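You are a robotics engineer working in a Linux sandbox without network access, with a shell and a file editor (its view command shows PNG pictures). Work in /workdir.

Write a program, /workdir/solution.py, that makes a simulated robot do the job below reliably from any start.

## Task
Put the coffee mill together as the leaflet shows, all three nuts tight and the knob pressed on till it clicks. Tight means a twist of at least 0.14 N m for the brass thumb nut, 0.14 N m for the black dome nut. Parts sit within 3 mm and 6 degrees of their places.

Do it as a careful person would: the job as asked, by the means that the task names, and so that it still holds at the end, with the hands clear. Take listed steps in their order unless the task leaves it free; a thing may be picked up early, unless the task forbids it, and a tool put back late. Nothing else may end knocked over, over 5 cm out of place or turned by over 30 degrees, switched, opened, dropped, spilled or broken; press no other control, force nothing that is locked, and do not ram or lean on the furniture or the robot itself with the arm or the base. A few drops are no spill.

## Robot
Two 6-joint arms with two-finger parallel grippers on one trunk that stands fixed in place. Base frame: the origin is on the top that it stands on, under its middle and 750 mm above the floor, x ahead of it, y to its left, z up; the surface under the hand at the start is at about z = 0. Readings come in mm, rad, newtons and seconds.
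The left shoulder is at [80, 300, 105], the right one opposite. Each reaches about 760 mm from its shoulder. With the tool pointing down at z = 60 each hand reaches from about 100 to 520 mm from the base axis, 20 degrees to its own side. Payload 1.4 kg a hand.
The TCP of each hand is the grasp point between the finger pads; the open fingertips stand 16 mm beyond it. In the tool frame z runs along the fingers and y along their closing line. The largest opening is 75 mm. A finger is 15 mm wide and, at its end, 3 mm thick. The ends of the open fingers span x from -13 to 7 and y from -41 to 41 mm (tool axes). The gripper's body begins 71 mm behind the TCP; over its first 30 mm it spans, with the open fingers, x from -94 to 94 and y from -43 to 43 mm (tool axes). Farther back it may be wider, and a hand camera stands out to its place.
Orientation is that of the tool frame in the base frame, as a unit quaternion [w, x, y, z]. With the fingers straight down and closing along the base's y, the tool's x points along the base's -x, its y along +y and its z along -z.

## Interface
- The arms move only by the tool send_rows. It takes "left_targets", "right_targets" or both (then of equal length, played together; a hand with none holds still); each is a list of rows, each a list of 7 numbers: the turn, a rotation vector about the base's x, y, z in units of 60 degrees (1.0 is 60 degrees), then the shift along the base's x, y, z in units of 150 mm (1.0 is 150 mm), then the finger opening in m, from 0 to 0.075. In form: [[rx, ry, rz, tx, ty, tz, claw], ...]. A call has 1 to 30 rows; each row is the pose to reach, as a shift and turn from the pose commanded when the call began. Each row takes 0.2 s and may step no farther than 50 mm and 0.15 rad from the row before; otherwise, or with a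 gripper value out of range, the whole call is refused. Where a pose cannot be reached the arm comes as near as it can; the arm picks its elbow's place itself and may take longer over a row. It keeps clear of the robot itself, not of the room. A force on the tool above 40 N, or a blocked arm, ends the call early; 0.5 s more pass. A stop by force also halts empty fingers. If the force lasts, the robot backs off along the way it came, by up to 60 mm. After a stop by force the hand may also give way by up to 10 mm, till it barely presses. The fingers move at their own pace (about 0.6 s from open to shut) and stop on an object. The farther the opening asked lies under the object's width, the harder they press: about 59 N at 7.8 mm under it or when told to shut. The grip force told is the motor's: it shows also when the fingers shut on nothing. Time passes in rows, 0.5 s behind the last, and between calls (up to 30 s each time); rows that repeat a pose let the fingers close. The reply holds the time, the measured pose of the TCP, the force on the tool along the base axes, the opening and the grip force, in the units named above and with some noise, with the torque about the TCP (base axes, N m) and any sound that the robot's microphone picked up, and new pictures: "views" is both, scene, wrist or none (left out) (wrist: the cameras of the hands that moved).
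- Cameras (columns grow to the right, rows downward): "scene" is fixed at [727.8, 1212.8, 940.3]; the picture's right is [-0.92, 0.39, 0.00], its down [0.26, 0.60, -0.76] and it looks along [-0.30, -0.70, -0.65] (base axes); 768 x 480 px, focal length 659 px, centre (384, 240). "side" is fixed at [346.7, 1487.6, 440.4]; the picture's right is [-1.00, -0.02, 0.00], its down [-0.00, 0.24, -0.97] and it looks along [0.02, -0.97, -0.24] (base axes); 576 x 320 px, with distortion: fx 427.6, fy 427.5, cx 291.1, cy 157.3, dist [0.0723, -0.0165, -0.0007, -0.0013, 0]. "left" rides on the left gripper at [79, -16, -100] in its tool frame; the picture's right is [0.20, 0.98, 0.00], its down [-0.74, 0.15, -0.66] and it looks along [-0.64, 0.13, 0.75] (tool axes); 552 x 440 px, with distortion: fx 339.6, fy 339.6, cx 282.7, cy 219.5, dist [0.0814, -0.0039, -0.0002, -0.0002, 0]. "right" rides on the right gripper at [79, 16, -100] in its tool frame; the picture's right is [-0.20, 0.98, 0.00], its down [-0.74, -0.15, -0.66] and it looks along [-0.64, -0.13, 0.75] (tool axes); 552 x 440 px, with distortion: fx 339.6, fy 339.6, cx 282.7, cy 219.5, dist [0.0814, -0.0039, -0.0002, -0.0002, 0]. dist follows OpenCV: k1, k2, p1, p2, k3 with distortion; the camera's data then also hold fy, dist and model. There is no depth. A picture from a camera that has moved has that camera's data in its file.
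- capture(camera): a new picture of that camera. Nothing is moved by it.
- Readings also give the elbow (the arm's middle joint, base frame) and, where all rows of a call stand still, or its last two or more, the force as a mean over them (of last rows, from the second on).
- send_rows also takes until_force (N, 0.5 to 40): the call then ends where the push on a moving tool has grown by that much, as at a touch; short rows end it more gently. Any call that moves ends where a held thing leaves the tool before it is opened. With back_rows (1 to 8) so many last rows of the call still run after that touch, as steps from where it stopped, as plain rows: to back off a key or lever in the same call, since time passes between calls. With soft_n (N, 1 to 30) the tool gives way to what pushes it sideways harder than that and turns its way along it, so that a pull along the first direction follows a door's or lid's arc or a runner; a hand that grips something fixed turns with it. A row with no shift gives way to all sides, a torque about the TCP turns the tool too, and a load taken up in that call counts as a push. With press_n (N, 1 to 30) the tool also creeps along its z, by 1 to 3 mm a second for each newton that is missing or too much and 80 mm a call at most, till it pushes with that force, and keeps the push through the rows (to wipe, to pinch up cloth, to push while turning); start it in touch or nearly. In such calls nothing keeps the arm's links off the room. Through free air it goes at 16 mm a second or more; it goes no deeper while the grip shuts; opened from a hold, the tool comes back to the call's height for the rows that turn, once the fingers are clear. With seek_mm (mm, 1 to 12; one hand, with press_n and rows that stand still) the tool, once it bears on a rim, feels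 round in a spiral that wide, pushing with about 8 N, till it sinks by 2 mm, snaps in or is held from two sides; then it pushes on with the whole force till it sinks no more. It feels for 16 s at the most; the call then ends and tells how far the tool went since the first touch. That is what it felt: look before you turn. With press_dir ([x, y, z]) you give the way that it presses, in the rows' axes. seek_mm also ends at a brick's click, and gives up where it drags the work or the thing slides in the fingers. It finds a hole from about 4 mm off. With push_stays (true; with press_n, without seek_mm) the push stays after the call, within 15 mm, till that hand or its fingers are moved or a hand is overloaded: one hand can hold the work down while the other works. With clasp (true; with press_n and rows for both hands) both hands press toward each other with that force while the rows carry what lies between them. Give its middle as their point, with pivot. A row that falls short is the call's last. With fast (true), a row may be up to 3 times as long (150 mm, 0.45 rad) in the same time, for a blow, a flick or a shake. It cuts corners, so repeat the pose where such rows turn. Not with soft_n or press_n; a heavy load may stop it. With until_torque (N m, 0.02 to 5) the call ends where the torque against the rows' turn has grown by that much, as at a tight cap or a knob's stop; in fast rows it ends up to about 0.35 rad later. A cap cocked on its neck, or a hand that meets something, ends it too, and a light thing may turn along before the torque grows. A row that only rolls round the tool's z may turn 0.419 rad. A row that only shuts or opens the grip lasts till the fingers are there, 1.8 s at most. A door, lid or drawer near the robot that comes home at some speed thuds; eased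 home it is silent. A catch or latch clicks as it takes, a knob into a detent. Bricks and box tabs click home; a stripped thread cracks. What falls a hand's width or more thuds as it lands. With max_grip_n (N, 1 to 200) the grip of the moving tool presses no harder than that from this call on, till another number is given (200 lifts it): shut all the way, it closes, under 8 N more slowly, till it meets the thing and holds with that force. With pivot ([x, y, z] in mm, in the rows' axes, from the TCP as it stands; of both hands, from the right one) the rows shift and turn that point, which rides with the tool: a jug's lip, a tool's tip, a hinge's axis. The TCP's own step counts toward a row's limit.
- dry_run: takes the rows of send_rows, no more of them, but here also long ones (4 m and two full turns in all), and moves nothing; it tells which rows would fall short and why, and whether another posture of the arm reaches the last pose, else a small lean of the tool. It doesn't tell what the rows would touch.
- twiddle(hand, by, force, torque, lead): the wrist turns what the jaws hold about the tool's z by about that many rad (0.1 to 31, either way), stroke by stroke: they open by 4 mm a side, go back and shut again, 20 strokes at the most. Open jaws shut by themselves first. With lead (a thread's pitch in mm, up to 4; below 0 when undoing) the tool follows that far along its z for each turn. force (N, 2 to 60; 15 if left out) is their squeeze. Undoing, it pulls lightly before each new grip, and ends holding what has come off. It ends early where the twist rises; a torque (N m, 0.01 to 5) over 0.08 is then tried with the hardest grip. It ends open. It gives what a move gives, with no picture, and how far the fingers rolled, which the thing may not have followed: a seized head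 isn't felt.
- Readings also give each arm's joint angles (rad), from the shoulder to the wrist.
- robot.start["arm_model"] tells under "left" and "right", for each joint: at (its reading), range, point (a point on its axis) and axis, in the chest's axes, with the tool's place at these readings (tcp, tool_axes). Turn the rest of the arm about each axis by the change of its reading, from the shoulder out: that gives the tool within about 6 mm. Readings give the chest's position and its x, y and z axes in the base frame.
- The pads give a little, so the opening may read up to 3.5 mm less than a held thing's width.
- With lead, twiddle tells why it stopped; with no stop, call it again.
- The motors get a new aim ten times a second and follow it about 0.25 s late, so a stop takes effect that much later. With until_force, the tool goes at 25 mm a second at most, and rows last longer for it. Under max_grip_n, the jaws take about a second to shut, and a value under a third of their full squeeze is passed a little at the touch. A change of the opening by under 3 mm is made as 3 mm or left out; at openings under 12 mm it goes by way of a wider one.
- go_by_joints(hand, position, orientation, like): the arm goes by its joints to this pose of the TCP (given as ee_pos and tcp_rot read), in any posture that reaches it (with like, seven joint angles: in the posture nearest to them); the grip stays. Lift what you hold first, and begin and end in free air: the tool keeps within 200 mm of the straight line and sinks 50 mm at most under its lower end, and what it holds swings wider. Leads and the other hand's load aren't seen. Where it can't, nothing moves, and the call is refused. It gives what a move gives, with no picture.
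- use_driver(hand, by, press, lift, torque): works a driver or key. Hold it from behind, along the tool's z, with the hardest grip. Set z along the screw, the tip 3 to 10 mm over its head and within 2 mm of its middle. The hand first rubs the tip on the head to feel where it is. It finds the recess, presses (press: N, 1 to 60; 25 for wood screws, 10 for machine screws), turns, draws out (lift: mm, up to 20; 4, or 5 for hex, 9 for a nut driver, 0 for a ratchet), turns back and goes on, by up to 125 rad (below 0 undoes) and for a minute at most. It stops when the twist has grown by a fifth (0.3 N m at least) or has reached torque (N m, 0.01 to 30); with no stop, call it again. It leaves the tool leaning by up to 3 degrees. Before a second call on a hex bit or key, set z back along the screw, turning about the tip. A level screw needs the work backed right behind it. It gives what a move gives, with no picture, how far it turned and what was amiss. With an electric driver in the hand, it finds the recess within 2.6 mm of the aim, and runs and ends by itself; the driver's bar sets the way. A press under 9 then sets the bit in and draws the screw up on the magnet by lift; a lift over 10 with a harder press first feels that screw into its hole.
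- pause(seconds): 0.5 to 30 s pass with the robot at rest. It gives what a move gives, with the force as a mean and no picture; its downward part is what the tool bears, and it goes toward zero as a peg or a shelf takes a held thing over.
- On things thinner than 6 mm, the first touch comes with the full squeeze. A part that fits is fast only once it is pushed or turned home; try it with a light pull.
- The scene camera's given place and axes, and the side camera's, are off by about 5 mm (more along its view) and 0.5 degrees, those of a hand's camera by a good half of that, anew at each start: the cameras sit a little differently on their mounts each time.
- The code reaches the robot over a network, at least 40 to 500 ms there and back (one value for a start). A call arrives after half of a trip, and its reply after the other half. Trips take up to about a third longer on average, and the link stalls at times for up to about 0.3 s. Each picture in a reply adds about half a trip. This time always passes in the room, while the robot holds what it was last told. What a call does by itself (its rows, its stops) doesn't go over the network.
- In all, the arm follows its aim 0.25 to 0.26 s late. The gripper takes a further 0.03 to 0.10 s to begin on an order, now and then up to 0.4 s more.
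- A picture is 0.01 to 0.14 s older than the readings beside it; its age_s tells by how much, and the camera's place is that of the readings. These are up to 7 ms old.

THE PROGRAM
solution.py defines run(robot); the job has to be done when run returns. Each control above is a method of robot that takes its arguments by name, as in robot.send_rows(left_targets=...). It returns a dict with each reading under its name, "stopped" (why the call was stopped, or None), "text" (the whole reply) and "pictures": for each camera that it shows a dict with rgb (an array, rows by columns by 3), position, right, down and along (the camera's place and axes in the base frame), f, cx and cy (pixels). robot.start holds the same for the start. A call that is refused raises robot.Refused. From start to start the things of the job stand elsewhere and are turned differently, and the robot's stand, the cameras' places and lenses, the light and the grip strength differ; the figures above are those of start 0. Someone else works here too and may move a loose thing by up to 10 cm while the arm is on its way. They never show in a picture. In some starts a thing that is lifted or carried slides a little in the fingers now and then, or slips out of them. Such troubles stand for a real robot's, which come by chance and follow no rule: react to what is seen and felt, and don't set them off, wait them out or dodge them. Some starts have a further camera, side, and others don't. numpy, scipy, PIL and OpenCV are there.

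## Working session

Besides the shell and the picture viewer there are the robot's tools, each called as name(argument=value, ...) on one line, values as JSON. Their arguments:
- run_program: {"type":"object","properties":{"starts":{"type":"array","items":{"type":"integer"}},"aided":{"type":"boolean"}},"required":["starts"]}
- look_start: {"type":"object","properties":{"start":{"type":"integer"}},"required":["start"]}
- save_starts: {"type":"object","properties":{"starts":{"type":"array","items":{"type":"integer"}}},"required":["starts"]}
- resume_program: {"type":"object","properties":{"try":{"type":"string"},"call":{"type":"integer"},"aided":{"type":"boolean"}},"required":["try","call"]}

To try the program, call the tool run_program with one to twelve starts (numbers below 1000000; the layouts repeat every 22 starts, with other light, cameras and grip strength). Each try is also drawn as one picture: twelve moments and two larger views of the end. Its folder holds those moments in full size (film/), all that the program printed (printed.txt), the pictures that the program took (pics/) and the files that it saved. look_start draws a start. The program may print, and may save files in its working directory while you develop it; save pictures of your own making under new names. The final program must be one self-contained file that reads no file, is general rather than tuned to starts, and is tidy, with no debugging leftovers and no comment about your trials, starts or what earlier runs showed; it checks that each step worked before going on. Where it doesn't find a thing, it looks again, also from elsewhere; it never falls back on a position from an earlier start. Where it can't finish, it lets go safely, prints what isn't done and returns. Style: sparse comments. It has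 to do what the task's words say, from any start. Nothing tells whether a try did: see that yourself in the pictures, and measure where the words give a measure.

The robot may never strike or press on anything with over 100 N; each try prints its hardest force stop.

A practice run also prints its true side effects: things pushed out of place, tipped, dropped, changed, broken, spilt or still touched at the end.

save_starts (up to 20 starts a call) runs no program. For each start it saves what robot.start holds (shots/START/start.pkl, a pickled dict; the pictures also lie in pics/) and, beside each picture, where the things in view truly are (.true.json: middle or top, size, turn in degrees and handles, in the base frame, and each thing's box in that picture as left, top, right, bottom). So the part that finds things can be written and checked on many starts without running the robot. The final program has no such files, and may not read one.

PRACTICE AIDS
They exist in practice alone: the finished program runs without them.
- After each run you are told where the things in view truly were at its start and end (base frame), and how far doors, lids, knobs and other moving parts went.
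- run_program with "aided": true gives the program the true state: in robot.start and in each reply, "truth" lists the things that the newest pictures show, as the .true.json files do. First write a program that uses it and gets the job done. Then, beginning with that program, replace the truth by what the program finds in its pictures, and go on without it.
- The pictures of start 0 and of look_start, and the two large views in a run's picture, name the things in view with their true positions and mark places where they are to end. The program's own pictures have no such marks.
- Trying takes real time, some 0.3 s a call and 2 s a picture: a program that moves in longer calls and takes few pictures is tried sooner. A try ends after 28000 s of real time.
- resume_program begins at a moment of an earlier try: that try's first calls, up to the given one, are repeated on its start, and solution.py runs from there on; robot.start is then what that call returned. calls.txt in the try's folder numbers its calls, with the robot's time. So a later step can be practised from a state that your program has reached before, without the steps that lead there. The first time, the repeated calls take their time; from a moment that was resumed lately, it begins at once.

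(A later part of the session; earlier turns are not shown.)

```bash
cd /workdir && cat src/80_handling.py src/50_arm.py
```

```text
# ---------------------------------------------------------------- fitting a held part

SPOTS = np.array([(x, y) for x in np.arange(-4, 4.1, 0.25) for y in np.arange(-4, 4.1, 0.25)])


class Fitting:
    """A held part on its way to its seat. Heights and offsets count from the seat, in its frame."""

    def __init__(self, world, move, seat=None):
        self.world, self.arm, self.thing, self.goal = world, move.arm, move.thing, move.goal
        self.seat = seat or SEATS[self.thing.name]
        self.parent, self.depth = world[self.seat.parent], 9.0 if self.seat.level else 4.5
        self.spot, self.turn, self.doubt, self.drift = vec(*self.seat.spot), 0.0, 1.0, np.zeros(2)

    def offset(self):
        return twist(self.parent.T @ self.goal @ self.seat.frame, self.thing.T @ self.seat.frame)

    def tool_at(self, height, spot=None, turn=0.0):
        place = flat(*(self.spot if spot is None else spot), self.turn + turn, height)
        return self.parent.T @ self.goal @ self.seat.frame @ place @ inv(self.thing.node.T @ self.seat.frame)

    def joints(self, height, spot=None, rise=0.0, turn=0.0):
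        q = self.arm.nearest(lifted(self.tool_at(height, spot, turn), rise), 10 if height > self.seat.clear else 5)
        if q is None:
            raise Stuck(f"the {self.thing.name} cannot be brought to its place")
        return q

    def touched(self, height):
        U = (self.parent.tool() @ (self.goal @ self.seat.frame)).inverse() @ self.thing.tool() @ self.seat.frame
        self.world.belief.tell(U, pose(U.T[:3, 3] * (1, 1, 0) + height * UP, U.T[:3, :3]), (FREE, FREE, 0.5), FREE)

    def sink(self, height):
        """Aim the part at a height. Gives the height that it comes to."""
        now = self.offset()[2]
        self.arm.follow([self.joints(h) for h in np.linspace(now, height, 2 + int(abs(now - height) / 5))[1:]], 6)
        return self.offset()[2]

    def peck(self, gate):
        """Try the likeliest spots on a rim in turn till the part sinks."""
        centre, play = vec(*self.seat.spot), self.seat.play
        spots = SPOTS * (1, 0.3 if self.seat.level else 1) + centre
        chance = np.exp(-0.5 * np.sum(SPOTS ** 2, 1) / self.doubt ** 2)
        near = cdist(spots, spots) < play + 0.3
        for _ in range(7):
            chance *= 1 - 0.85 * np.exp(-(np.linalg.norm(spots - self.offset()[:2], axis=1) / play) ** 4)
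            spot = spots[np.argmax(near @ chance)]
            path = [self.joints(gate + h * self.depth, spot - self.drift) for h in (0.55, 0.55, -0.2, -1)]
            self.arm.follow([self.joints(gate + 0.55 * self.depth, self.offset()[:2])] + path)
            offset = self.offset()
            self.drift += 0.4 * (offset[:2] - spot)
            if offset[2] < gate - 0.4 * self.depth:
                self.spot = offset[:2]
                return True
        return False

    def rub(self, gate):
        """Slide and twirl a part that is already caught on the spindle to and fro, under a light push."""
        arm, point = self.arm, self.thing.node.T[:3, 3]
        twirl = (11 if self.thing.name == "crank" else 3) * DEG
        for way in self.world.rng.uniform(0, PI) + vec(0, 1.9, 0.9, 2.6, 1.4):
            spot, rows = self.offset()[:2], []
            for push, turn in zip((1, 1, 0, -0.4, -0.7, -1, -1, 0, 0.4, 0.7, 1, 0), (1, 1, 0, -1, -1, 0) * 2):
                q = self.joints(gate - 0.3, spot, turn=turn * twirl)
                rows.append(q + arm.yielded(q, 3 * push * rz(way)[:, 0] - 2 * UP, point))
            arm.play(rows)
            if self.offset()[2] < gate - 1.6:
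                self.spot = self.offset()[:2] / 2
                return True
        return False

    def pass_gate(self, gate):
        arm, above = self.arm, gate + 0.7 * self.depth
        caught = self.seat.parent == "spindle" and gate < self.seat.gates[0]
        if self.offset()[2] > above + 2:
            arm.line(self.tool_at(above), 10)
            self.world.watch(arm, self.parent)
        if self.offset()[2] > gate + 1:
            arm.settle(self.tool_at(min(above, self.offset()[2])), 0.6, (self.thing.node.T @ self.seat.frame)[:3, 3],
                       counts=(1, 1, 1 if self.seat.level else 0.2))
        square = caught and self.thing.name == "crank"
        for self.turn in vec(*(0, 25, -25, 0, 45) if square else (0, 0, 1, -1, 0)) * DEG + self.turn:
            if self.sink(gate - self.depth) < gate - 0.45 * self.depth:
                return True
            self.world.watch(arm, self.parent)
            if self.offset()[2] < gate - 0.7 * self.depth:
                return True
            if abs(self.offset()[2] - gate) < 3:
                self.touched(gate)
            if caught and self.rub(gate) or not square and self.peck(gate):
                return True
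            self.doubt *= 1.35
            arm.follow([self.joints(above, self.offset()[:2])])
            self.world.watch(arm, self.parent)
        return False

    def lower(self):
        """Bring the part in as far as it goes by itself."""
        seat, arm = self.seat, self.arm
        self.world.travel(arm, self.joints(seat.clear + 8, rise=RISE * seat.level))
        self.world.watch(arm, self.parent, True)
        if seat.level:
            arm.line(self.tool_at(seat.clear + 10))
            self.world.watch(arm, self.parent)
        for gate in seat.gates:
            if not self.pass_gate(gate):
                return False
        if seat.level:
            self.sink(seat.rest)
            arm.line(self.tool_at(seat.rest, (0, -1)), 6)
            return self.offset()[2] < seat.rest + 12
        return any(self.sink(seat.rest - k * self.depth) < seat.rest + 2 for k in (0.9, 2))

    def withdraw(self):
        self.sink(self.seat.clear + 8)

    def press(self):
        """Push straight down, harder step by step, till the part clicks home."""
        arm, point, trim = self.arm, self.thing.node.T[:3, 3], np.zeros(6)
        self.spot = self.offset()[:2]
        for force in range(4, 37, 4):
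            if self.snapped():
                break
            q = self.joints(self.offset()[2])
            trim += 0.6 * (q - arm.q)
            arm.play([q + trim + arm.yielded(q, -force * UP, point)], 10)
        arm.play([arm.q], 12)

    def snapped(self):
        return "snap" in self.arm.heard or "click" in self.arm.heard


# ---------------------------------------------------------------- turning a nut

TWIST = 0.2


class Turning:
    """Strokes of a hand about a nut's axis. Turns count anticlockwise; a tightening stroke goes from hi to lo."""

    def __init__(self, world, thing, arm, G, stroke):
        self.world, self.thing, self.arm, self.G, (self.hi, self.lo) = world, thing, arm, G, stroke
        self.opening, self.at = HOLDS[thing.kind][0].width + 12, self.hi
        self.place = np.add(SEATS[thing.name].place, UP * POCKET * (thing.name == "dome"))

    def tool_at(self, turn, height=0.0):
        return self.world["body"].T @ pose(self.place + height * UP, rz(turn)) @ self.G

    def arc(self, start, end, height=0.0, pace=0.25):
        turns = np.linspace(start, end, 1 + math.ceil(abs(end - start) / pace))[1:]
        path = [self.arm.nearest(self.tool_at(turn, height), 3) for turn in turns]
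        if any(q is None for q in path):
            raise Stuck(f"the {self.thing.name} cannot be turned")
        return path

    def enter(self):
        arm, world = self.arm, self.world
        world.open(arm, self.opening)
        for height, self.at in itertools.product((34, 26, 20), np.linspace(self.hi, self.lo, 6)):
            q = arm.solve(self.tool_at(self.at, height), 0.02)
            if q is not None and world.room(arm, [q], self.opening) > 2:
                break
        world.travel(arm, q, False)
        world.watch(arm, self.thing, True)
        arm.line(self.tool_at(self.at))
        world.watch(arm, self.thing)

    def stroke(self, start, end, force, pace=0.25, torque=None):
        """Go to `start` with open fingers and turn to `end` with this grip. False if the twist stopped the hand."""
        arm = self.arm
        back = [arm.aim] + self.arc(self.at, start)
        arm.send(back + back[-1:] * 2, [self.opening] * (len(back) + 1) + [0], fast=True, max_grip_n=force)
        turn = self.arc(start, end, -1.0, pace)[:30]
        whole = arm.send(turn, fast=pace > 0.14, **({"until_torque": torque} if torque else {}))
        middle = (start + end) / 2
        self.at = middle + rotvec(arm.T[:3, :3] @ self.tool_at(middle)[:3, :3].T)[2]
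        return whole

    def tighten(self):
        """Run the nut down in a light grip, then turn it slowly in a firm one till the twist keeps stopping it."""
        span, stops = self.hi - self.lo, 0
        for _ in range(math.ceil(7 * 2 * PI / span)):
            if not self.stroke(self.hi, self.lo, 15, torque=0.1):
                break
        for _ in range(math.ceil(7 * 2 * PI / span)):
            stops = 0 if self.stroke(self.hi, self.lo, 200, 0.12, TWIST) else stops + 1
            if stops > 2 and self.hi - self.at < 70 * DEG:
                return True
        return False

    def turn_by(self, angle):
        for part in np.diff(np.linspace(0, angle, 1 + math.ceil(abs(angle) / (self.hi - self.lo)))):
            start = min(max(self.at, self.lo - min(part, 0)), self.hi - max(part, 0))
            self.stroke(start, start + part, 27)
        self.arm.jaws(self.opening)

    def leave(self):
        self.arm.jaws(self.opening)
        self.world.rise(self.arm, 32)


# ---------------------------------------------------------------- the arms

DOWN = np.diag([-1.0, 1.0, -1.0])
UPPER, FORE, CROOK = 264.03, math.hypot(244.98, 60.03), math.atan2(60.03, 244.98)
FLANGE = pose((-44, 0, -166.3), DOWN)
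STIFFNESS = vec(80, 80, 80, 10.5, 10.5, 10) * 1000
FRICTION = vec(2, 3, 4, 4, 4, 5) / 1000
LEVER = vec(350, 350, 350, 240, 170, 90)
WANDER = about((0, 0, -80), spread(0.9, 0.25))
FREE = np.inf
RAISED = vec(0, -0.42, 1.3, 1.4, 0, 0)


class Stuck(Exception):
    """A step could not be done."""


class Slipped(Stuck):
    """A held part has left the fingers."""


def links(q):
    a, b, c, d = rz(q[0]), ry(q[1]), ry(q[2] - PI / 2), ry(q[3] - PI / 2)
    return [pose(a[:, 0] * 20, a), pose(b[:, 2] * UPPER, b), pose(c @ (244.98, 0, 60.03), c), pose(d[:, 2] * -74, d),
            pose(R=rx(q[4])), pose(R=rz(q[5])) @ FLANGE]


def sag_terms(q):
    """Rows of: link, axis and how much of each unknown sag this posture brings about."""
    lean, fore = q[1] + q[2] + q[3] - PI, math.sin(q[1] + q[2] - CROOK)
    return [(0, 2, q[0]), (1, 1, math.sin(q[1])), (1, 1, fore), (2, 1, fore), (3, 1, math.sin(lean)),
            (4, 0, math.cos(lean) * math.sin(q[4]))]


def hand_turn(heading, lean=0.0, bank=0.0):
    """Tool axes for fingers that point down, leant forward along the heading and banked across it."""
    return rz(heading) @ ry(-lean) @ rz(bank) @ DOWN


def quaternion_turn(q):
    return Rotation.from_quat(np.roll(q, -1)).as_matrix()


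class Arm:
    """One arm. Joint values q are as read; poses are where the tool truly is believed to be."""

    def __init__(self, robot, name, belief):
        self.robot, self.name, self.belief = robot, name, belief
        self.side = 1 if name == "left" else -1
        start = robot.start
        model = start["arm_model"][name]
        self.base = pose(np.add(start["chest position"], [*model["point"][0][:2], 0]).round())
        self.lo, self.hi = np.sort([self.from_readings(v) for v in np.transpose(model["range"])], 0)
        self.lo[2] = CROOK + 0.12
        self.errors = [belief.add(spread(mm, deg)) for mm, deg in (
            ((7, 7, 3), (0.5, 0.8, 1.3)), ((4, 1, 2), (0.3, 1.3, 0.3)), (2, (0.3, 1.3, 0.3)),
            ((3, 1, 2), (0.3, 2.2, 0.3)), (1.5, (2.2, 0.3, 0.3)), (1, (0.3, 0.3, 2.2)), ((1.5, 1.5, 3), 0.3))]
        self.sag = belief.add(spread(vec(0.25, 0.6, 0.5) * DEG, (0.5, 0.6, 0.6)))
        self.wander = belief.add(WANDER)
        self.read(start)
        self.aim, self.bias, self.visited, self.opening = self.q, np.zeros(6), self.q, OPEN
        self.held, self.held_width, self.load, self.heard = None, 0.0, 0.0, ""
        self.rest = RAISED + vec(1.1 if name == "left" else -0.5, 0, 0, 0, 0, 0)
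        mount = inv(self.forward(self.q)) @ Picture(start["pictures"][name]).given
        self.mount = belief.add(spread((1.9, 1.9, 3.5), 0.35), mount)

    def from_readings(self, j):
        return vec(-self.side * j[0], j[1], j[3], j[4], self.side * (j[5] - PI / 2), self.side * j[6])

    def read(self, reply):
        q = self.from_readings(reply[self.name + "_joint angles"])
        J = self.jacobian(q)[:3]
        miss = np.subtract(reply[self.name + "_ee_pos"], self.forward(q)[:3, 3])
        self.q = q + J.T @ np.linalg.solve(J @ J.T + 1e4 * np.eye(3), miss)
        self.width, self.squeeze = reply[self.name + "_width"], reply[self.name + "_grip_force"]
        self.force = np.array(reply.get(self.name + "_mean force", reply[self.name + "_force"]))
        self.torque = np.array(reply[self.name + "_torque"])

    def frames(self, q, corrected=False):
        T, out = self.base, []
        bend = np.zeros((7, 3))
        if corrected:
            for (link, axis, share), size in zip(sag_terms(q), self.sag.total):
                bend[link, axis] += share * size
        for k, link in enumerate(links(q) + [np.eye(4)]):
            if corrected:
                T = T @ self.errors[k].T @ pose(R=rot(bend[k])) if k < 5 else T @ self.errors[k].T
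            out.append(T)
            T = T @ link
        return out

    def forward(self, q):
        return self.frames(q)[-1]

    def jacobian(self, q, point=None):
        frames = np.array(self.frames(q))
        axes = frames[range(6), :3, (2, 1, 1, 1, 0, 2)]
        point = frames[-1, :3, 3] if point is None else point
        return np.vstack([np.cross(axes, point - frames[:6, :3, 3]).T, axes.T])

    def backward(self, T):
        """Joint values of the flawless arm for a pose, or for an array of poses."""
        M = T[..., :3, :3] * (-1, 1, -1)
        x, y, z = np.moveaxis(T[..., :3, 3] + M @ (44, 0, 166.3) - self.base[:3, 3], -1, 0)
        swing = np.arctan2(y, x)
        c, s = np.cos(swing)[..., None], np.sin(swing)[..., None]
        ahead, across = c * M[..., 0, :] + s * M[..., 1, :], c * M[..., 1, :] - s * M[..., 0, :]
        lean = np.arctan2(ahead[..., 2], M[..., 2, 2])
        x, z = np.hypot(x, y) - 20 + 74 * np.sin(lean), z + 74 * np.cos(lean)
        far = np.clip(np.hypot(x, z), 60, UPPER + FORE - 1e-3)
        shoulder = np.arctan2(x, z) - np.arccos((UPPER ** 2 + far ** 2 - FORE ** 2) / (2 * UPPER * far))
        elbow = PI + CROOK - np.arccos((UPPER ** 2 + FORE ** 2 - far ** 2) / (2 * UPPER * FORE))
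        return np.stack([swing, shoulder, elbow, lean + PI - shoulder - elbow,
                         -np.arcsin(np.clip(across[..., 2], -1, 1)), np.arctan2(across[..., 0], across[..., 1])], -1)

    def leeway(self, q):
        """How far the joints are from their limits, and the wrist from passing over the base."""
        fore = q[..., 1] + q[..., 2]
        out = UPPER * np.sin(q[..., 1]) + FORE * np.sin(fore - CROOK) + 74 * np.sin(fore + q[..., 3])
        return np.minimum(np.minimum(q - self.lo, self.hi - q).min(-1), (out - 20) / 250)

    def strain(self, q):
        """How awkward a posture is; infinite near the joints' limits."""
        leeway = self.leeway(q)
        cost = 0.15 * q[..., 5] ** 2 + 0.6 * q[..., 4] ** 2 + 0.04 / np.maximum(leeway, 0.01)
        return np.where(leeway > 0.04, cost, np.inf)

    def place(self, q):
        return self.frames(q, True)[-1] @ self.wander.T

    def solve(self, T, margin=0.02):
        """The joint values that bring the tool to T, or None."""
        guess = T
        for n in range(3):
            q = self.backward(guess)
            if self.leeway(q) < margin - (0.2, 0.02, 0)[n]:
                return None
            if n < 2:
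                guess = T @ inv(self.place(q)) @ self.forward(q)
        return q

    def nearest(self, T, within=6.0):
        """The joint values that bring the tool to T, or else within so many mm of it; or None."""
        q, limits = self.solve(T, 0.005), (self.lo + 0.006, self.hi - 0.006)
        if q is not None:
            return q
        best = least_squares(lambda v: twist(self.place(v), T) * (1, 1, 1, 80, 80, 80),
                             np.clip(self.backward(T), *limits), bounds=limits, max_nfev=15)
        return best.x if norm(best.fun) < within else None

    def tool(self):
        moved = norm((self.q - self.visited) * LEVER)
        self.belief.fade(self.wander, math.exp(-moved / 700), WANDER)
        self.visited = self.q
        frames = self.frames(self.q, True)
        U, back = Uncertain(frames[-1]), inv(frames[-1])
        for node, T in zip(self.errors, frames):
            U.J[:, node.at] = adjoint(back @ T)
        for k, (link, axis, share) in enumerate(sag_terms(self.q)):
            U.J[:, self.sag.at.start + k] = share * U.J[:, self.errors[link].at.start + 3 + axis]
        return U @ self.wander.value()

    def camera(self):
        return self.tool() @ self.mount.value()

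    @property
    def T(self):
        return self.place(self.q)

    def rows(self, aims, openings=None):
        rows, origin = [], self.forward(self.aim)
        for q, opening in zip(aims, openings or [self.opening] * len(aims)):
            T = self.forward(q)
            turn, shift = rotvec(T[:3, :3] @ origin[:3, :3].T) / (60 * DEG), (T[:3, 3] - origin[:3, 3]) / 150
            rows.append([*map(float, turn), *map(float, shift), opening / 1000])
        return {self.name + "_targets": rows}

    def allowed(self, path, opening):
        """Whether the robot's own check lets the arm through these joint values, coming from above."""
        top = RAISED + path[0] * (1, 0, 0, 0, 0, 1)
        aims = [*np.linspace(self.aim, top, 6)[1:], *np.linspace(top, path[0], 5)[1:], *path[1:]]
        return "meet" not in self.robot.dry_run(**self.rows(aims, [min(opening + 8, OPEN)] * len(aims)))["text"]

    def send(self, aims, openings=None, **options):
        """Play joint aims as rows. False if the call ended early."""
        aims = [np.clip(q, self.lo + 0.004, self.hi - 0.004) for q in aims]
        reply = self.robot.send_rows(**self.rows(aims, openings), **options)
        self.read(reply)
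        self.aim, self.opening = aims[-1], openings[-1] if openings else self.opening
        self.heard += reply["text"]
        whole = not reply["stopped"] and "out of reach" not in reply["text"]
        if not whole:
            self.anchor(self.q + self.lead(self.q))
        if self.held and abs(self.width - self.held_width) > 5:
            raise Slipped(f"the {self.held.name} slipped out of the fingers")
        return whole

    def anchor(self, q):
        """Go to joint values by an absolute command, so that the aim is known exactly."""
        q = np.clip(q, self.lo + 0.01, self.hi - 0.01)
        T = self.forward(q)
        like = [-self.side * q[0], q[1], 0, q[2], q[3], self.side * q[4] + PI / 2, self.side * q[5]]
        turn = np.roll(Rotation.from_matrix(T[:3, :3]).as_quat(), 1)
        try:
            self.read(self.robot.go_by_joints(hand=self.name, position=T[:3, 3].tolist(), orientation=turn.tolist(),
                                              like=[float(v) for v in like]))
            self.aim = q
        except self.robot.Refused:
            self.aim = self.q

    def play(self, aims, pace=40.0, **options):
        """Go through joint aims, at most `pace` mm a row."""
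        rows, q = [], self.aim
        for goal in aims:
            n = max(1, math.ceil(norm((goal - q) * LEVER) / (1.5 * pace)))
            while True:
                way = [q + (goal - q) * k / n for k in range(n + 1)]
                poses = [self.forward(v) for v in way]
                steps = np.array([twist(a, b) for a, b in zip(poses, poses[1:])])
                worst = max(np.linalg.norm(steps[:, :3], axis=1).max() / pace,
                            np.linalg.norm(steps[:, 3:], axis=1).max() / min(0.14, 0.04 + pace / 100))
                if worst <= 1:
                    break
                n = max(n + 1, math.ceil(n * worst))
            rows, q = rows + way[1:], goal
        rows.append(rows[-1])
        return all(self.send(rows[k:k + 30], **options) for k in range(0, len(rows), 30))

    def lead(self, q):
        """How far the aim must lead the joints to bear the load."""
        return self.bias + (self.jacobian(q)[2] * self.load / STIFFNESS if self.load else 0)

    def follow(self, path, pace=40.0, **options):
        """Go through joint values, aiming past each by what friction and load hold back."""
        aims = [b + self.lead(b) + FRICTION * np.tanh((b - a) / 0.002) for a, b in zip([self.q] + path, path)]
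        return self.play(aims, pace, **options)

    def straight(self, start, goal, gap, within):
        """Joint values along the straight way between two poses, or None."""
        w = rotvec(goal[:3, :3] @ start[:3, :3].T)
        d = goal[:3, 3] - start[:3, 3]
        n = max(1, math.ceil(max(norm(d), 150 * norm(w)) / gap))
        path = []
        for k in range(1, n + 1):
            path.append(self.nearest(pose(start[:3, 3] + d * k / n, rot(w * k / n) @ start[:3, :3]), within))
            if path[-1] is None:
                return None
        return path

    def line(self, goal, pace=12.0, within=6.0):
        path = self.straight(self.T, goal, max(pace, 6.0) * 0.95, within)
        if path is None:
            raise Stuck(f"the {self.name} hand cannot reach")
        return self.follow(path, pace)

    def miss(self, goal, point):
        return apply(goal, point) - apply(self.T, point)

    def settle(self, goal, within=0.5, point=(0, 0, 10), tries=3, counts=(1, 1, 1)):
        """Nudge the aim till a point of the tool is where the goal has it, along the axes that count."""
        for _ in range(tries):
            q = self.nearest(goal, 3)
            if q is None or norm(self.miss(goal, point) * counts) < within and norm(twist(self.T, goal)[3:]) < 0.02:
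                return
            error = np.clip(q - self.q, -0.03, 0.03)
            lead = np.clip(self.aim - self.q, -0.05, 0.05)
            wanted = self.bias + 0.7 * FRICTION * np.tanh(error / 0.001)
            lead = np.where((wanted - lead) * error > 0, wanted, lead)
            if not self.play([self.q + lead + 0.8 * error]):
                return
            self.bias = np.clip(self.bias + 0.15 * (self.aim - self.q - self.bias), -0.03, 0.03)

    def yielded(self, q, force, point):
        """How far the aim must lead the joints to press with this force at a point of the tool."""
        return force @ self.jacobian(q, apply(self.forward(q), point))[:3] / STIFFNESS

    def jaws(self, opening, force=200):
        self.send([self.aim] * 4, [float(min(max(opening, 0.0), OPEN))] * 4, max_grip_n=force)
```

```bash
cd /workdir && cat src/60_world.py
```

```text
# ---------------------------------------------------------------- the table and what is on it

SEEN = 0.56
ON_TABLE = spread((3, 3, 0.1), (0.1, 0.1, 3))
SKIN = finger_skin()
MAST = 52.0
MAST_LINE = vec(0, 0, 70), vec(-162, 0, 540)
GAZES = [rx(0.29) @ ry(aside) for aside in (0, 0.22, -0.22, 0.42, -0.42)]
MIDWAY = vec(0, -0.18, 1.5, 1.33, 0, 0)


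class Thing:
    """A part, or the easel. Its pose counts from its parent: an arm, another thing or the table (None)."""

    def __init__(self, belief, name, solid):
        self.belief, self.name, self.kind, self.solid = belief, name, name.split()[0], solid
        self.node, self.parent, self.known, self.done = belief.add(ON_TABLE), None, False, False
        self.slack, self.hint, self.fast = ON_TABLE, None, False
        self.height = solid.hi[2] + 14 * (name == "spindle")
        self.skin = solid.P[np.unique(np.round(solid.P / 6), axis=0, return_index=True)[1]]

    def tool(self):
        return self.node.value() if self.parent is None else self.parent.tool() @ self.node.value()

    @property
    def T(self):
        return self.node.T if self.parent is None else self.parent.T @ self.node.T

    @property
    def middle(self):
        return apply(self.T, self.solid.middle)

    @property
    def top(self):
        return apply(self.T, self.solid.hull)[:, 2].max()

    def hang(self, parent, slack):
        U = self.tool()
        self.belief.assign(self.node, U if parent is None else parent.tool().inverse() @ U)
        self.parent, self.slack = parent, slack

    def put(self, T, cov, parent=None, slack=ON_TABLE):
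        self.belief.reset(self.node, T, cov)
        self.parent, self.slack, self.known = parent, slack, True

    def lay(self, T, mm):
        """Note that it lies on the table about as T has it."""
        T = self.solid.resting(*apply(T, self.solid.middle)[:2], self.solid.level(T))
        self.put(T, self.solid.sliding(T, mm, 4), None, self.solid.sliding(T, 3, 4))
        self.done = False

    def lose(self, near):
        self.hang(None, ON_TABLE)
        self.known, self.hint = False, near

    @property
    def root(self):
        return self.parent.root if isinstance(self.parent, Thing) else self

    def on(self, other):
        return self is other or isinstance(self.parent, Thing) and self.parent.on(other)


def balls(arm, q, width):
    """Middles and radii of balls that cover an arm; the hand's come first, and their number."""
    frames = arm.frames(q, True)
    y, half = -17.0 * arm.side, max(32.0, width / 2 + 8)
    hand = [(a, b, -79, 19) for a in (-78, -55, -32, -10) for b in np.linspace(-half, half, 5)]
    hand += [(87, y, -107, 21), (50, y, -112, 10), (15, y, -118, 10), (-44, 0, -118, 32), (-44, 0, -160, 32)]
    fingers = [np.c_[(SKIN + (0, width / 2, 0)) * (1, s, 1), np.zeros(len(SKIN))] for s in (1, -1)]
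    hand = np.vstack(fingers + [hand])
    shoulder, elbow, wrist = (frames[k][:3, 3] for k in (1, 2, 3))
    P = np.vstack([apply(frames[6] @ arm.wander.T, hand[:, :3]), apply(frames[4], [(45, 0, 0), (70, 0, 0), (0, 0, 38)]),
                   np.linspace(wrist, elbow, 6), np.linspace(elbow, shoulder, 6)[1:4]])
    return P, np.r_[hand[:, 3], 33, 33, 33, 38, [42] * 8], len(hand) + 2


def outer_balls(arm, q, width):
    P, r, _ = balls(arm, q, width)
    some = (r > 0) | (np.arange(len(r)) % 5 == 0)
    return np.vstack([np.c_[P[some], np.maximum(r[some], 5)], [*arm.base[:3, 3], 60]])


def apart(a, b):
    return (cdist(a[:, :3], b[:, :3]) - a[:, 3:] - b[:, 3]).min()


def segment_distance(P, a, b):
    t = np.clip((P - a) @ (b - a) / ((b - a) @ (b - a)), 0, 1)
    return np.linalg.norm(P - a - t[:, None] * (b - a), axis=1)


def explore(arm, ends, free, rng):
    """Grow random trees of postures from both ends till they meet. Gives the way after the first end, or None."""
    trees = [[(q, [q])] for q in ends]

    def grow(tree, goal, most):
        q, way = min(tree, key=lambda node: norm((node[0] - goal) * LEVER))
        new = q + (goal - q) * min(1.0, most / (norm((goal - q) * LEVER) + 1e-6))
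        if arm.leeway(new) > min(0.02, arm.leeway(q)) and free(q, new):
            tree.append((new, way + [new]))
            return True
        return False

    for n in range(900):
        tree, other = trees[n % 2], trees[1 - n % 2]
        goal = RAISED + (ends[0] + (ends[1] - ends[0]) * rng.random()) * (1, 0, 0, 0, 0, 1)
        goal = (goal if n % 6 < 4 else ends[n % 2]) + rng.normal(size=6) * 130 / LEVER
        if grow(tree, goal, rng.uniform(30, 130)) and grow(other, tree[-1][0], np.inf):
            way = trees[0][-1][1] + trees[1][-1][1][-2::-1]
            for k in range(len(way) - 2, 0, -1):
                if norm((way[k + 1] - way[k - 1]) * LEVER) < 260 and free(way[k - 1], way[k + 1]):
                    del way[k]
            return way[1:]
    return None


class World:
    def __init__(self, robot):
        self.robot, self.belief, self.solids = robot, Belief(), kit()
        self.left, self.right = self.arms = [Arm(robot, name, self.belief) for name in ("left", "right")]
        names = ["easel", "body", "drawer", "hopper", "lid", "block", "spindle", "crank", "ring", "wheel", "knob",
                 "dome", "nut 1", "nut 2"]
        self.things = {name: Thing(self.belief, name, self.solids[name.split()[0]]) for name in names}
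        self.scene = self.belief.add(spread((4, 4, 8), 0.5), Picture(robot.start["pictures"]["scene"]).given)
        self.fingers = [Solid([finger(s)], 2) for s in (1, -1)]
        self.slide = Solid([box(*SLIDE)], 8, 4)
        self.jaws = Solid([finger(1, OPEN), finger(-1, OPEN)], 1)
        self.jaws.keep_edges(self.jaws.P[:, 2] > np.where(self.jaws.P[:, 0] > 0, -48, -40))
        self.rng, self.table = np.random.default_rng(1), None

    def __getitem__(self, name):
        return self.things[name]

    def other(self, arm):
        return self.right if arm is self.left else self.left

    # ------------------------------------------------------------ room to move

    def obstacles(self, arm=None, skip=()):
        return [(t.solid, t.T) for t in self.things.values()
                if t.known and t not in skip and (arm is None or t.parent is not arm)]

    def floor(self):
        """The height up to which things may stand that haven't been found."""
        lost = [t for t in self.things.values() if not t.known and t.name != "easel"]
        riders = [t.top for t in self.things.values() if t.known and any(t.on(other) for other in lost)]
        return max([t.height for t in lost] + riders, default=0.0)

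    def rooms(self, arm, path, width, load=None, obstacles=None, floor=None, alone=False):
        """For each posture, the least gap between the arm, with a load (thing, pose in the tool), and all else."""
        points, own, post = [], [], arm.base[:3, 3]
        for q in path:
            P, r, hand = balls(arm, q, width)
            if load:
                extra = apply(arm.place(q) @ load[1], load[0].skin)
                P, r, hand = np.vstack([extra, P]), np.r_[np.zeros(len(extra)), r], hand + len(extra)
            own.append((np.minimum(segment_distance(P[:hand], post * (1, 1, 0), post) - 66,
                                   segment_distance(P[:hand], post, P[-4]) - 48) - r[:hand]).min())
            points.append(P)
        P, r = np.vstack(points), np.tile(r, len(path))
        gap = np.minimum(np.hypot(P[:, 0], P[:, 1]), segment_distance(P, *MAST_LINE)) - MAST
        floor, upper_arm = self.floor() if floor is None else floor, np.hypot(*(P - post).T[:2]) < 110
        gap = np.minimum(gap, P[:, 2] - np.where(upper_arm, min(floor, 120), floor))
        if self.table is not None:
            gap = np.minimum(gap, self.unknown(arm, P))
        other = self.other(arm)
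        Q = outer_balls(other, other.rest if alone else other.q, other.width)
        near = np.all((P > Q[:, :3].min(0) - 150) & (P < Q[:, :3].max(0) + 150), 1)
        if near.any():
            gap[near] = np.minimum(gap[near], (cdist(P[near], Q[:, :3]) - Q[:, 3]).min(1) - 10)
        for solid, T in self.obstacles(arm) if obstacles is None else obstacles:
            near = np.linalg.norm(P - apply(T, solid.middle), axis=1) - r < solid.radius + 40
            if near.any():
                gap[near] = np.minimum(gap[near], solid.distance(apply(inv(T), P[near])))
        return np.minimum((gap - r).reshape(len(path), -1).min(1), own)

    def unknown(self, arm, P):
        """How far points stay from where others' things may stand, beside ours, or a wall, behind the easel."""
        beyond, (x, y, _) = self.beyond_table(P), apply(inv(self["easel"].T), P).T
        wall = np.max([125 - y - 0.2 * np.abs(x), 45 - beyond, 262 - np.hypot(*(P - arm.base[:3, 3]).T[:2])], 0)
        return np.minimum(wall, np.maximum(170 - beyond, P[:, 2] - 135))

    def mark_table(self):
        """Take as the free table only what lies between the things that have been seen on it."""
        P = [apply(t.T, t.solid.hull)[:, :2] for t in self.things.values() if t.known]
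        P += [circle(40, 8, *self.left.base[:2, 3]), circle(40)]
        self.table = ConvexHull(np.vstack(P + ([] if self.table is None else [self.table.points[self.table.vertices]])))

    def beyond_table(self, P):
        return (P[..., :2] @ self.table.equations[:, :2].T + self.table.equations[:, 2]).max(-1)

    def room(self, *arguments, **options):
        return self.rooms(*arguments, **options).min()

    def carried(self, arm):
        return arm.held and (arm.held, arm.held.node.T)

    def route(self, arm, goal, roam=False):
        """Joint values to pass on the way to a goal; where the way is long, above all that is loose."""
        width, load, obstacles = max(arm.width, arm.opening), self.carried(arm), self.obstacles(arm)
        tops = [t.top for t in self.things.values() if t.known and not (t.done or t is arm.held or t.name == "easel")]
        height = np.clip(max(tops, default=0) + 16, 60, 135) if load else 135
        ends = np.array([arm.q, goal])
        have = self.rooms(arm, ends, width, load, obstacles) - 1.5

        def free(a, b):
            path = np.linspace(a, b, 2 + int(norm((b - a) * LEVER) / 18))
            need = np.minimum((have + slope * cdist(path * LEVER, ends * LEVER)).min(1), most)
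            return np.all(self.rooms(arm, path, width, load, obstacles) > need)

        def raised(q):
            low, high = (v + q * (1, 0, 0, 0, 0, 1) for v in (MIDWAY, RAISED))
            return [q + (low - q) * t for t in (0, 0.1, 0.2, 0.3, 0.45, 0.7)] + list(np.linspace(low, high, 4))

        def aloft(q):
            T = arm.place(q)
            P = apply(T, [(0, 0, TIP), (87, 0, -107)])
            lowest = apply(T @ load[1], load[0].skin)[:, 2].min() if load else np.inf
            return min(P[0, 2], P[1, 2] - 21, lowest) > height

        for slope, most in ((0.08, 20), (0.03, 12), (0, 5)):
            if norm((goal - arm.q) * LEVER) < 160 and free(arm.q, goal):
                return [goal]
            options = [[v for v in raised(q) if not roam and aloft(v) and free(q, v)] for q in ends]
            for (_, a), (_, b) in sorted(itertools.product(*map(enumerate, options)), key=lambda p: p[0][0] + p[1][0]):
                if free(a, b):
                    return [a, b, goal]
            way = explore(arm, ends, free, self.rng)
            if way:
                return way
        raise Stuck(f"no free way for the {arm.name} arm")

    def travel(self, arm, goal, alone=True):
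        """Take the arm to joint values; the other arm first makes way unless both are at work."""
        if goal is None:
            raise Stuck(f"the {arm.name} hand cannot reach")
        if alone:
            self.park(self.other(arm))
        for attempt in range(4):
            way = self.route(arm, goal, attempt > 1)
            whole = arm.follow([b for a, b in zip([arm.q] + way, way[:-1]) if norm(b - a) > 0.01] + [goal])
            if whole or norm((goal - arm.q) * LEVER) < 25:
                return
        raise Stuck(f"the {arm.name} arm is held up")

    def park(self, arm):
        if norm((arm.q - arm.rest) * LEVER) > 30:
            self.travel(arm, arm.rest, False)

    def open(self, arm, opening):
        """Set the empty fingers, once they are clear of everything."""
        for attempt in range(3):
            if min(self.room(arm, [arm.q], width) for width in np.linspace(arm.width, opening, 4)) > 5:
                break
            if attempt < 2:
                self.rise(arm, 25)
            else:
                self.park(arm)
        arm.jaws(opening)

    def rise(self, arm, height):
        """Lift the hand straight up, or as nearly so as the arm allows."""
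        for way in (UP, unit(UP - arm.T[:3, 2]), -arm.T[:3, 2]):
            for share in (1, 0.7):
                path = arm.straight(arm.T, shifted(arm.T, way * height * share), 9, 2)
                if path:
                    arm.follow(path, 10)
                    return

    def attach(self, arm, thing, point):
        """Note that the fingers have shut on a point of a thing, which centres and squares it."""
        thing.hang(arm, about(point, spread(1.2, 2.5)))
        arm.held, arm.held_width = thing, arm.width
        T = thing.node.T
        at_point = inv(T) @ pose(apply(T, point))
        A = adjoint(at_point)
        self.belief.loosen(thing.node, A @ spread((0.4, 2, 0.3), (1.5, 0.5, 2)) @ A.T)
        U, axis = thing.node.value() @ at_point, T[:3, 2]
        square = pose(U.T[:3, 3] * (1, 0, 1), rot(np.cross(axis, unit(axis * (1, 0, 1)))))
        self.belief.tell(U, square, (FREE, 0.3, FREE), (1.0 if abs(axis[1]) < 0.2 else FREE, FREE, FREE))

    def spin(self, yaw):
        """Note that the spindle has been turned so that the crank points about this way."""
        node = self["spindle"].node
        node.T = node.T @ flat(0, 0, yaw - yaw_of(self["crank"].T))
        self.belief.loosen(node, spread(0.0, (0, 0, 10)))

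    # ------------------------------------------------------------ looking

    def hands(self, camera, arm=None):
        """The grippers' parts as (solid, pose in the camera's axes, margin)."""
        found = []
        for a in self.arms:
            grow, tool = (0.6 if a is arm else 12), inv(camera) @ a.T
            found += [(f, tool @ pose((0, s * a.width / 2, 0)), grow) for f, s in zip(self.fingers, (1, -1))]
            found.append((self.slide, tool, grow))
        return found

    def screens(self, camera, arm=None, skip=None):
        """All that may hide a thing."""
        return self.hands(camera, arm) + [(t.solid, inv(camera) @ t.T, -0.3 if t.parent or skip and skip.parent else 1.0)
                                          for t in self.things.values() if t.known and t is not skip]

    def measure(self, pic, camera, thing, arm=None, slack=None, need=SEEN):
        """Refine a thing's pose, and the camera's, on one picture. Gives the fit, or None."""
        slack = thing.slack if slack is None else slack
        U = camera().inverse() @ thing.tool()
        fit = locate(pic, thing.solid, U.T, self.belief.spread(U) + slack, self.screens(camera().T, arm, thing),
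                     self.rng)
        if fit is None or fit.score < need * thing.solid.crisp:
            return None
        info, pull = fit.blunted()
        fit.moved = surprise(self.belief.spread(U), twist(U.T, fit.T), info, pull) > 18
        if fit.moved:
            self.belief.loosen(thing.node, slack)
        self.belief.update(U, fit.T, info, pull)
        return fit

    def snap(self, arm):
        return Picture(self.robot.capture(camera=arm.name)["pictures"][arm.name])

    def sight(self, pic, arm, thing):
        """Measure a thing; where it isn't as expected, allow for a greater shift."""
        return (self.measure(pic, arm.camera, thing, arm) or
                self.measure(pic, arm.camera, thing, arm, 16 * thing.slack, SEEN + 0.08))

    def look(self, arm, *things, keen=()):
        """Take a picture and refine what the hand holds, then the given things, large ones first."""
        pic, things = self.snap(arm), sorted({*things, *keen} - {arm.held}, key=lambda t: (-t.solid.radius, t.name))
        fits = {arm.held: self.sight(pic, arm, arm.held)} if arm.held else {}
        for t in things:
            if t.known:
                fits[t] = self.sight(pic, arm, t) if t in keen else self.measure(pic, arm.camera, t, arm)
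        return fits

    def near(self, point):
        return [t for t in self.things.values() if t.known and t.name != "easel" and not (t.done and t.name == "ring")
                and norm((t.middle - point) * (1, 1, 0.5)) < 130 + t.solid.radius]

    def watch(self, arm, part=None, surely=False):
        """Look at what the hand holds and, with a part given, at all that is joined to that."""
        root = part and part.root
        joined = [t for t in self.things.values() if t.on(root) and not (t.name == "ring" and self["hopper"].done)]
        fits = self.look(arm, *joined, keen=[part] * surely)
        if surely and not any(fits.get(t) for t in joined) and not self.check(arm, root):
            raise Stuck(f"the {root.name} is not where it was")

    def check(self, arm, thing):
        """Whether a thing is about where it was thought to be; if not, it counts as lost."""
        if self.look(arm, *self.near(thing.middle), keen=[thing]).get(thing):
            return True
        back, toward = arm.q, unit((thing.middle - arm.base[:3, 3]) * (1, 1, 0))
        riders = [t for t in self.things.values() if t.on(thing)]
        views = [self.vantage(arm, thing.middle, rz(side) @ toward - 1.2 * UP, 130 + thing.solid.radius, riders)
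                 for side in (0.7, -0.7)]
        if thing.done and all(q is None for q in views):
            return True
        for q in views:
            if q is not None:
                self.travel(arm, q, False)
                if self.look(arm, *self.near(thing.middle), keen=[thing]).get(thing):
                    self.travel(arm, back, False)
                    return True
        if thing.parent is self["block"]:
            thing.parent.lose(thing.parent.middle)
        thing.lose(thing.middle)
        return False

    def vantage(self, arm, point, wish, far=190.0, skip=()):
        """A posture from which the hand camera sees a point, looking as nearly along `wish` as it can."""
        n, noise = 30000, self.rng.normal
        ways = unit(unit(wish) + noise(size=(n, 3)) * self.rng.uniform(0, 0.7, (n, 1)))
        sides, times = unit(np.cross(ways, noise(size=(n, 3)))), 1 + np.abs(noise(0, 0.8, n))
        C = np.tile(np.eye(4), (n, 1, 1))
        C[:, :3] = np.stack([sides, np.cross(ways, sides), ways, point - ways * far * times[:, None]], 2)
        gaze = np.arange(n) % len(GAZES)
        T = C @ np.array([inv(arm.mount.T @ pose(R=R)) for R in GAZES])[gaze]
        cost = np.arccos(np.minimum(ways @ unit(wish), 1)) + 0.5 * times + 0.4 * T[:, 2, 2] + 0.2 * ((gaze + 1) // 2)
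        cost += 0.15 * arm.strain(arm.backward(T))
        obstacles, load, blinds = self.obstacles(arm), self.carried(arm), self.obstacles(arm, skip)
        cramped = np.linalg.norm(np.stack([C, T])[..., :2, 3] - arm.base[:2, 3], axis=2).min(0) < 110
        cost[cramped | (ways[:, 2] > -0.35) | (T[:, 2, 3] < self.floor() + 25)] = np.inf
        for k in np.argsort(cost)[:min(250, np.isfinite(cost).sum())]:
            before = blinds + ([(load[0].solid, T[k] @ load[1])] if load else [])
            if not any(solid.hides(apply(inv(at), [point]), apply(inv(at), C[k, :3, 3]))[0] for solid, at in before):
                q = arm.solve(T[k], 0.05)
                if q is not None and self.room(arm, [q], max(arm.width, arm.opening), load, obstacles) > 14:
                    return q
        return None

    def wake(self, arm):
        """Correct the hand camera's place by the outline of the open fingers, and lift the hand."""
        U, pic = arm.mount.value().inverse(), Picture(self.robot.start["pictures"][arm.name])
        fit = locate(pic, self.jaws, U.T, self.belief.spread(U) + spread(0.3, 0.1), (), self.rng)
        if fit and fit.score > 0.6:
            self.belief.update(U, fit.T, *fit.blunted())
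        arm.anchor(arm.q)
        arm.follow([arm.q + (0, -0.15, -0.09, 0, 0, 0), RAISED + arm.q * (1, 0, 0, 0, 0, 0)])
```

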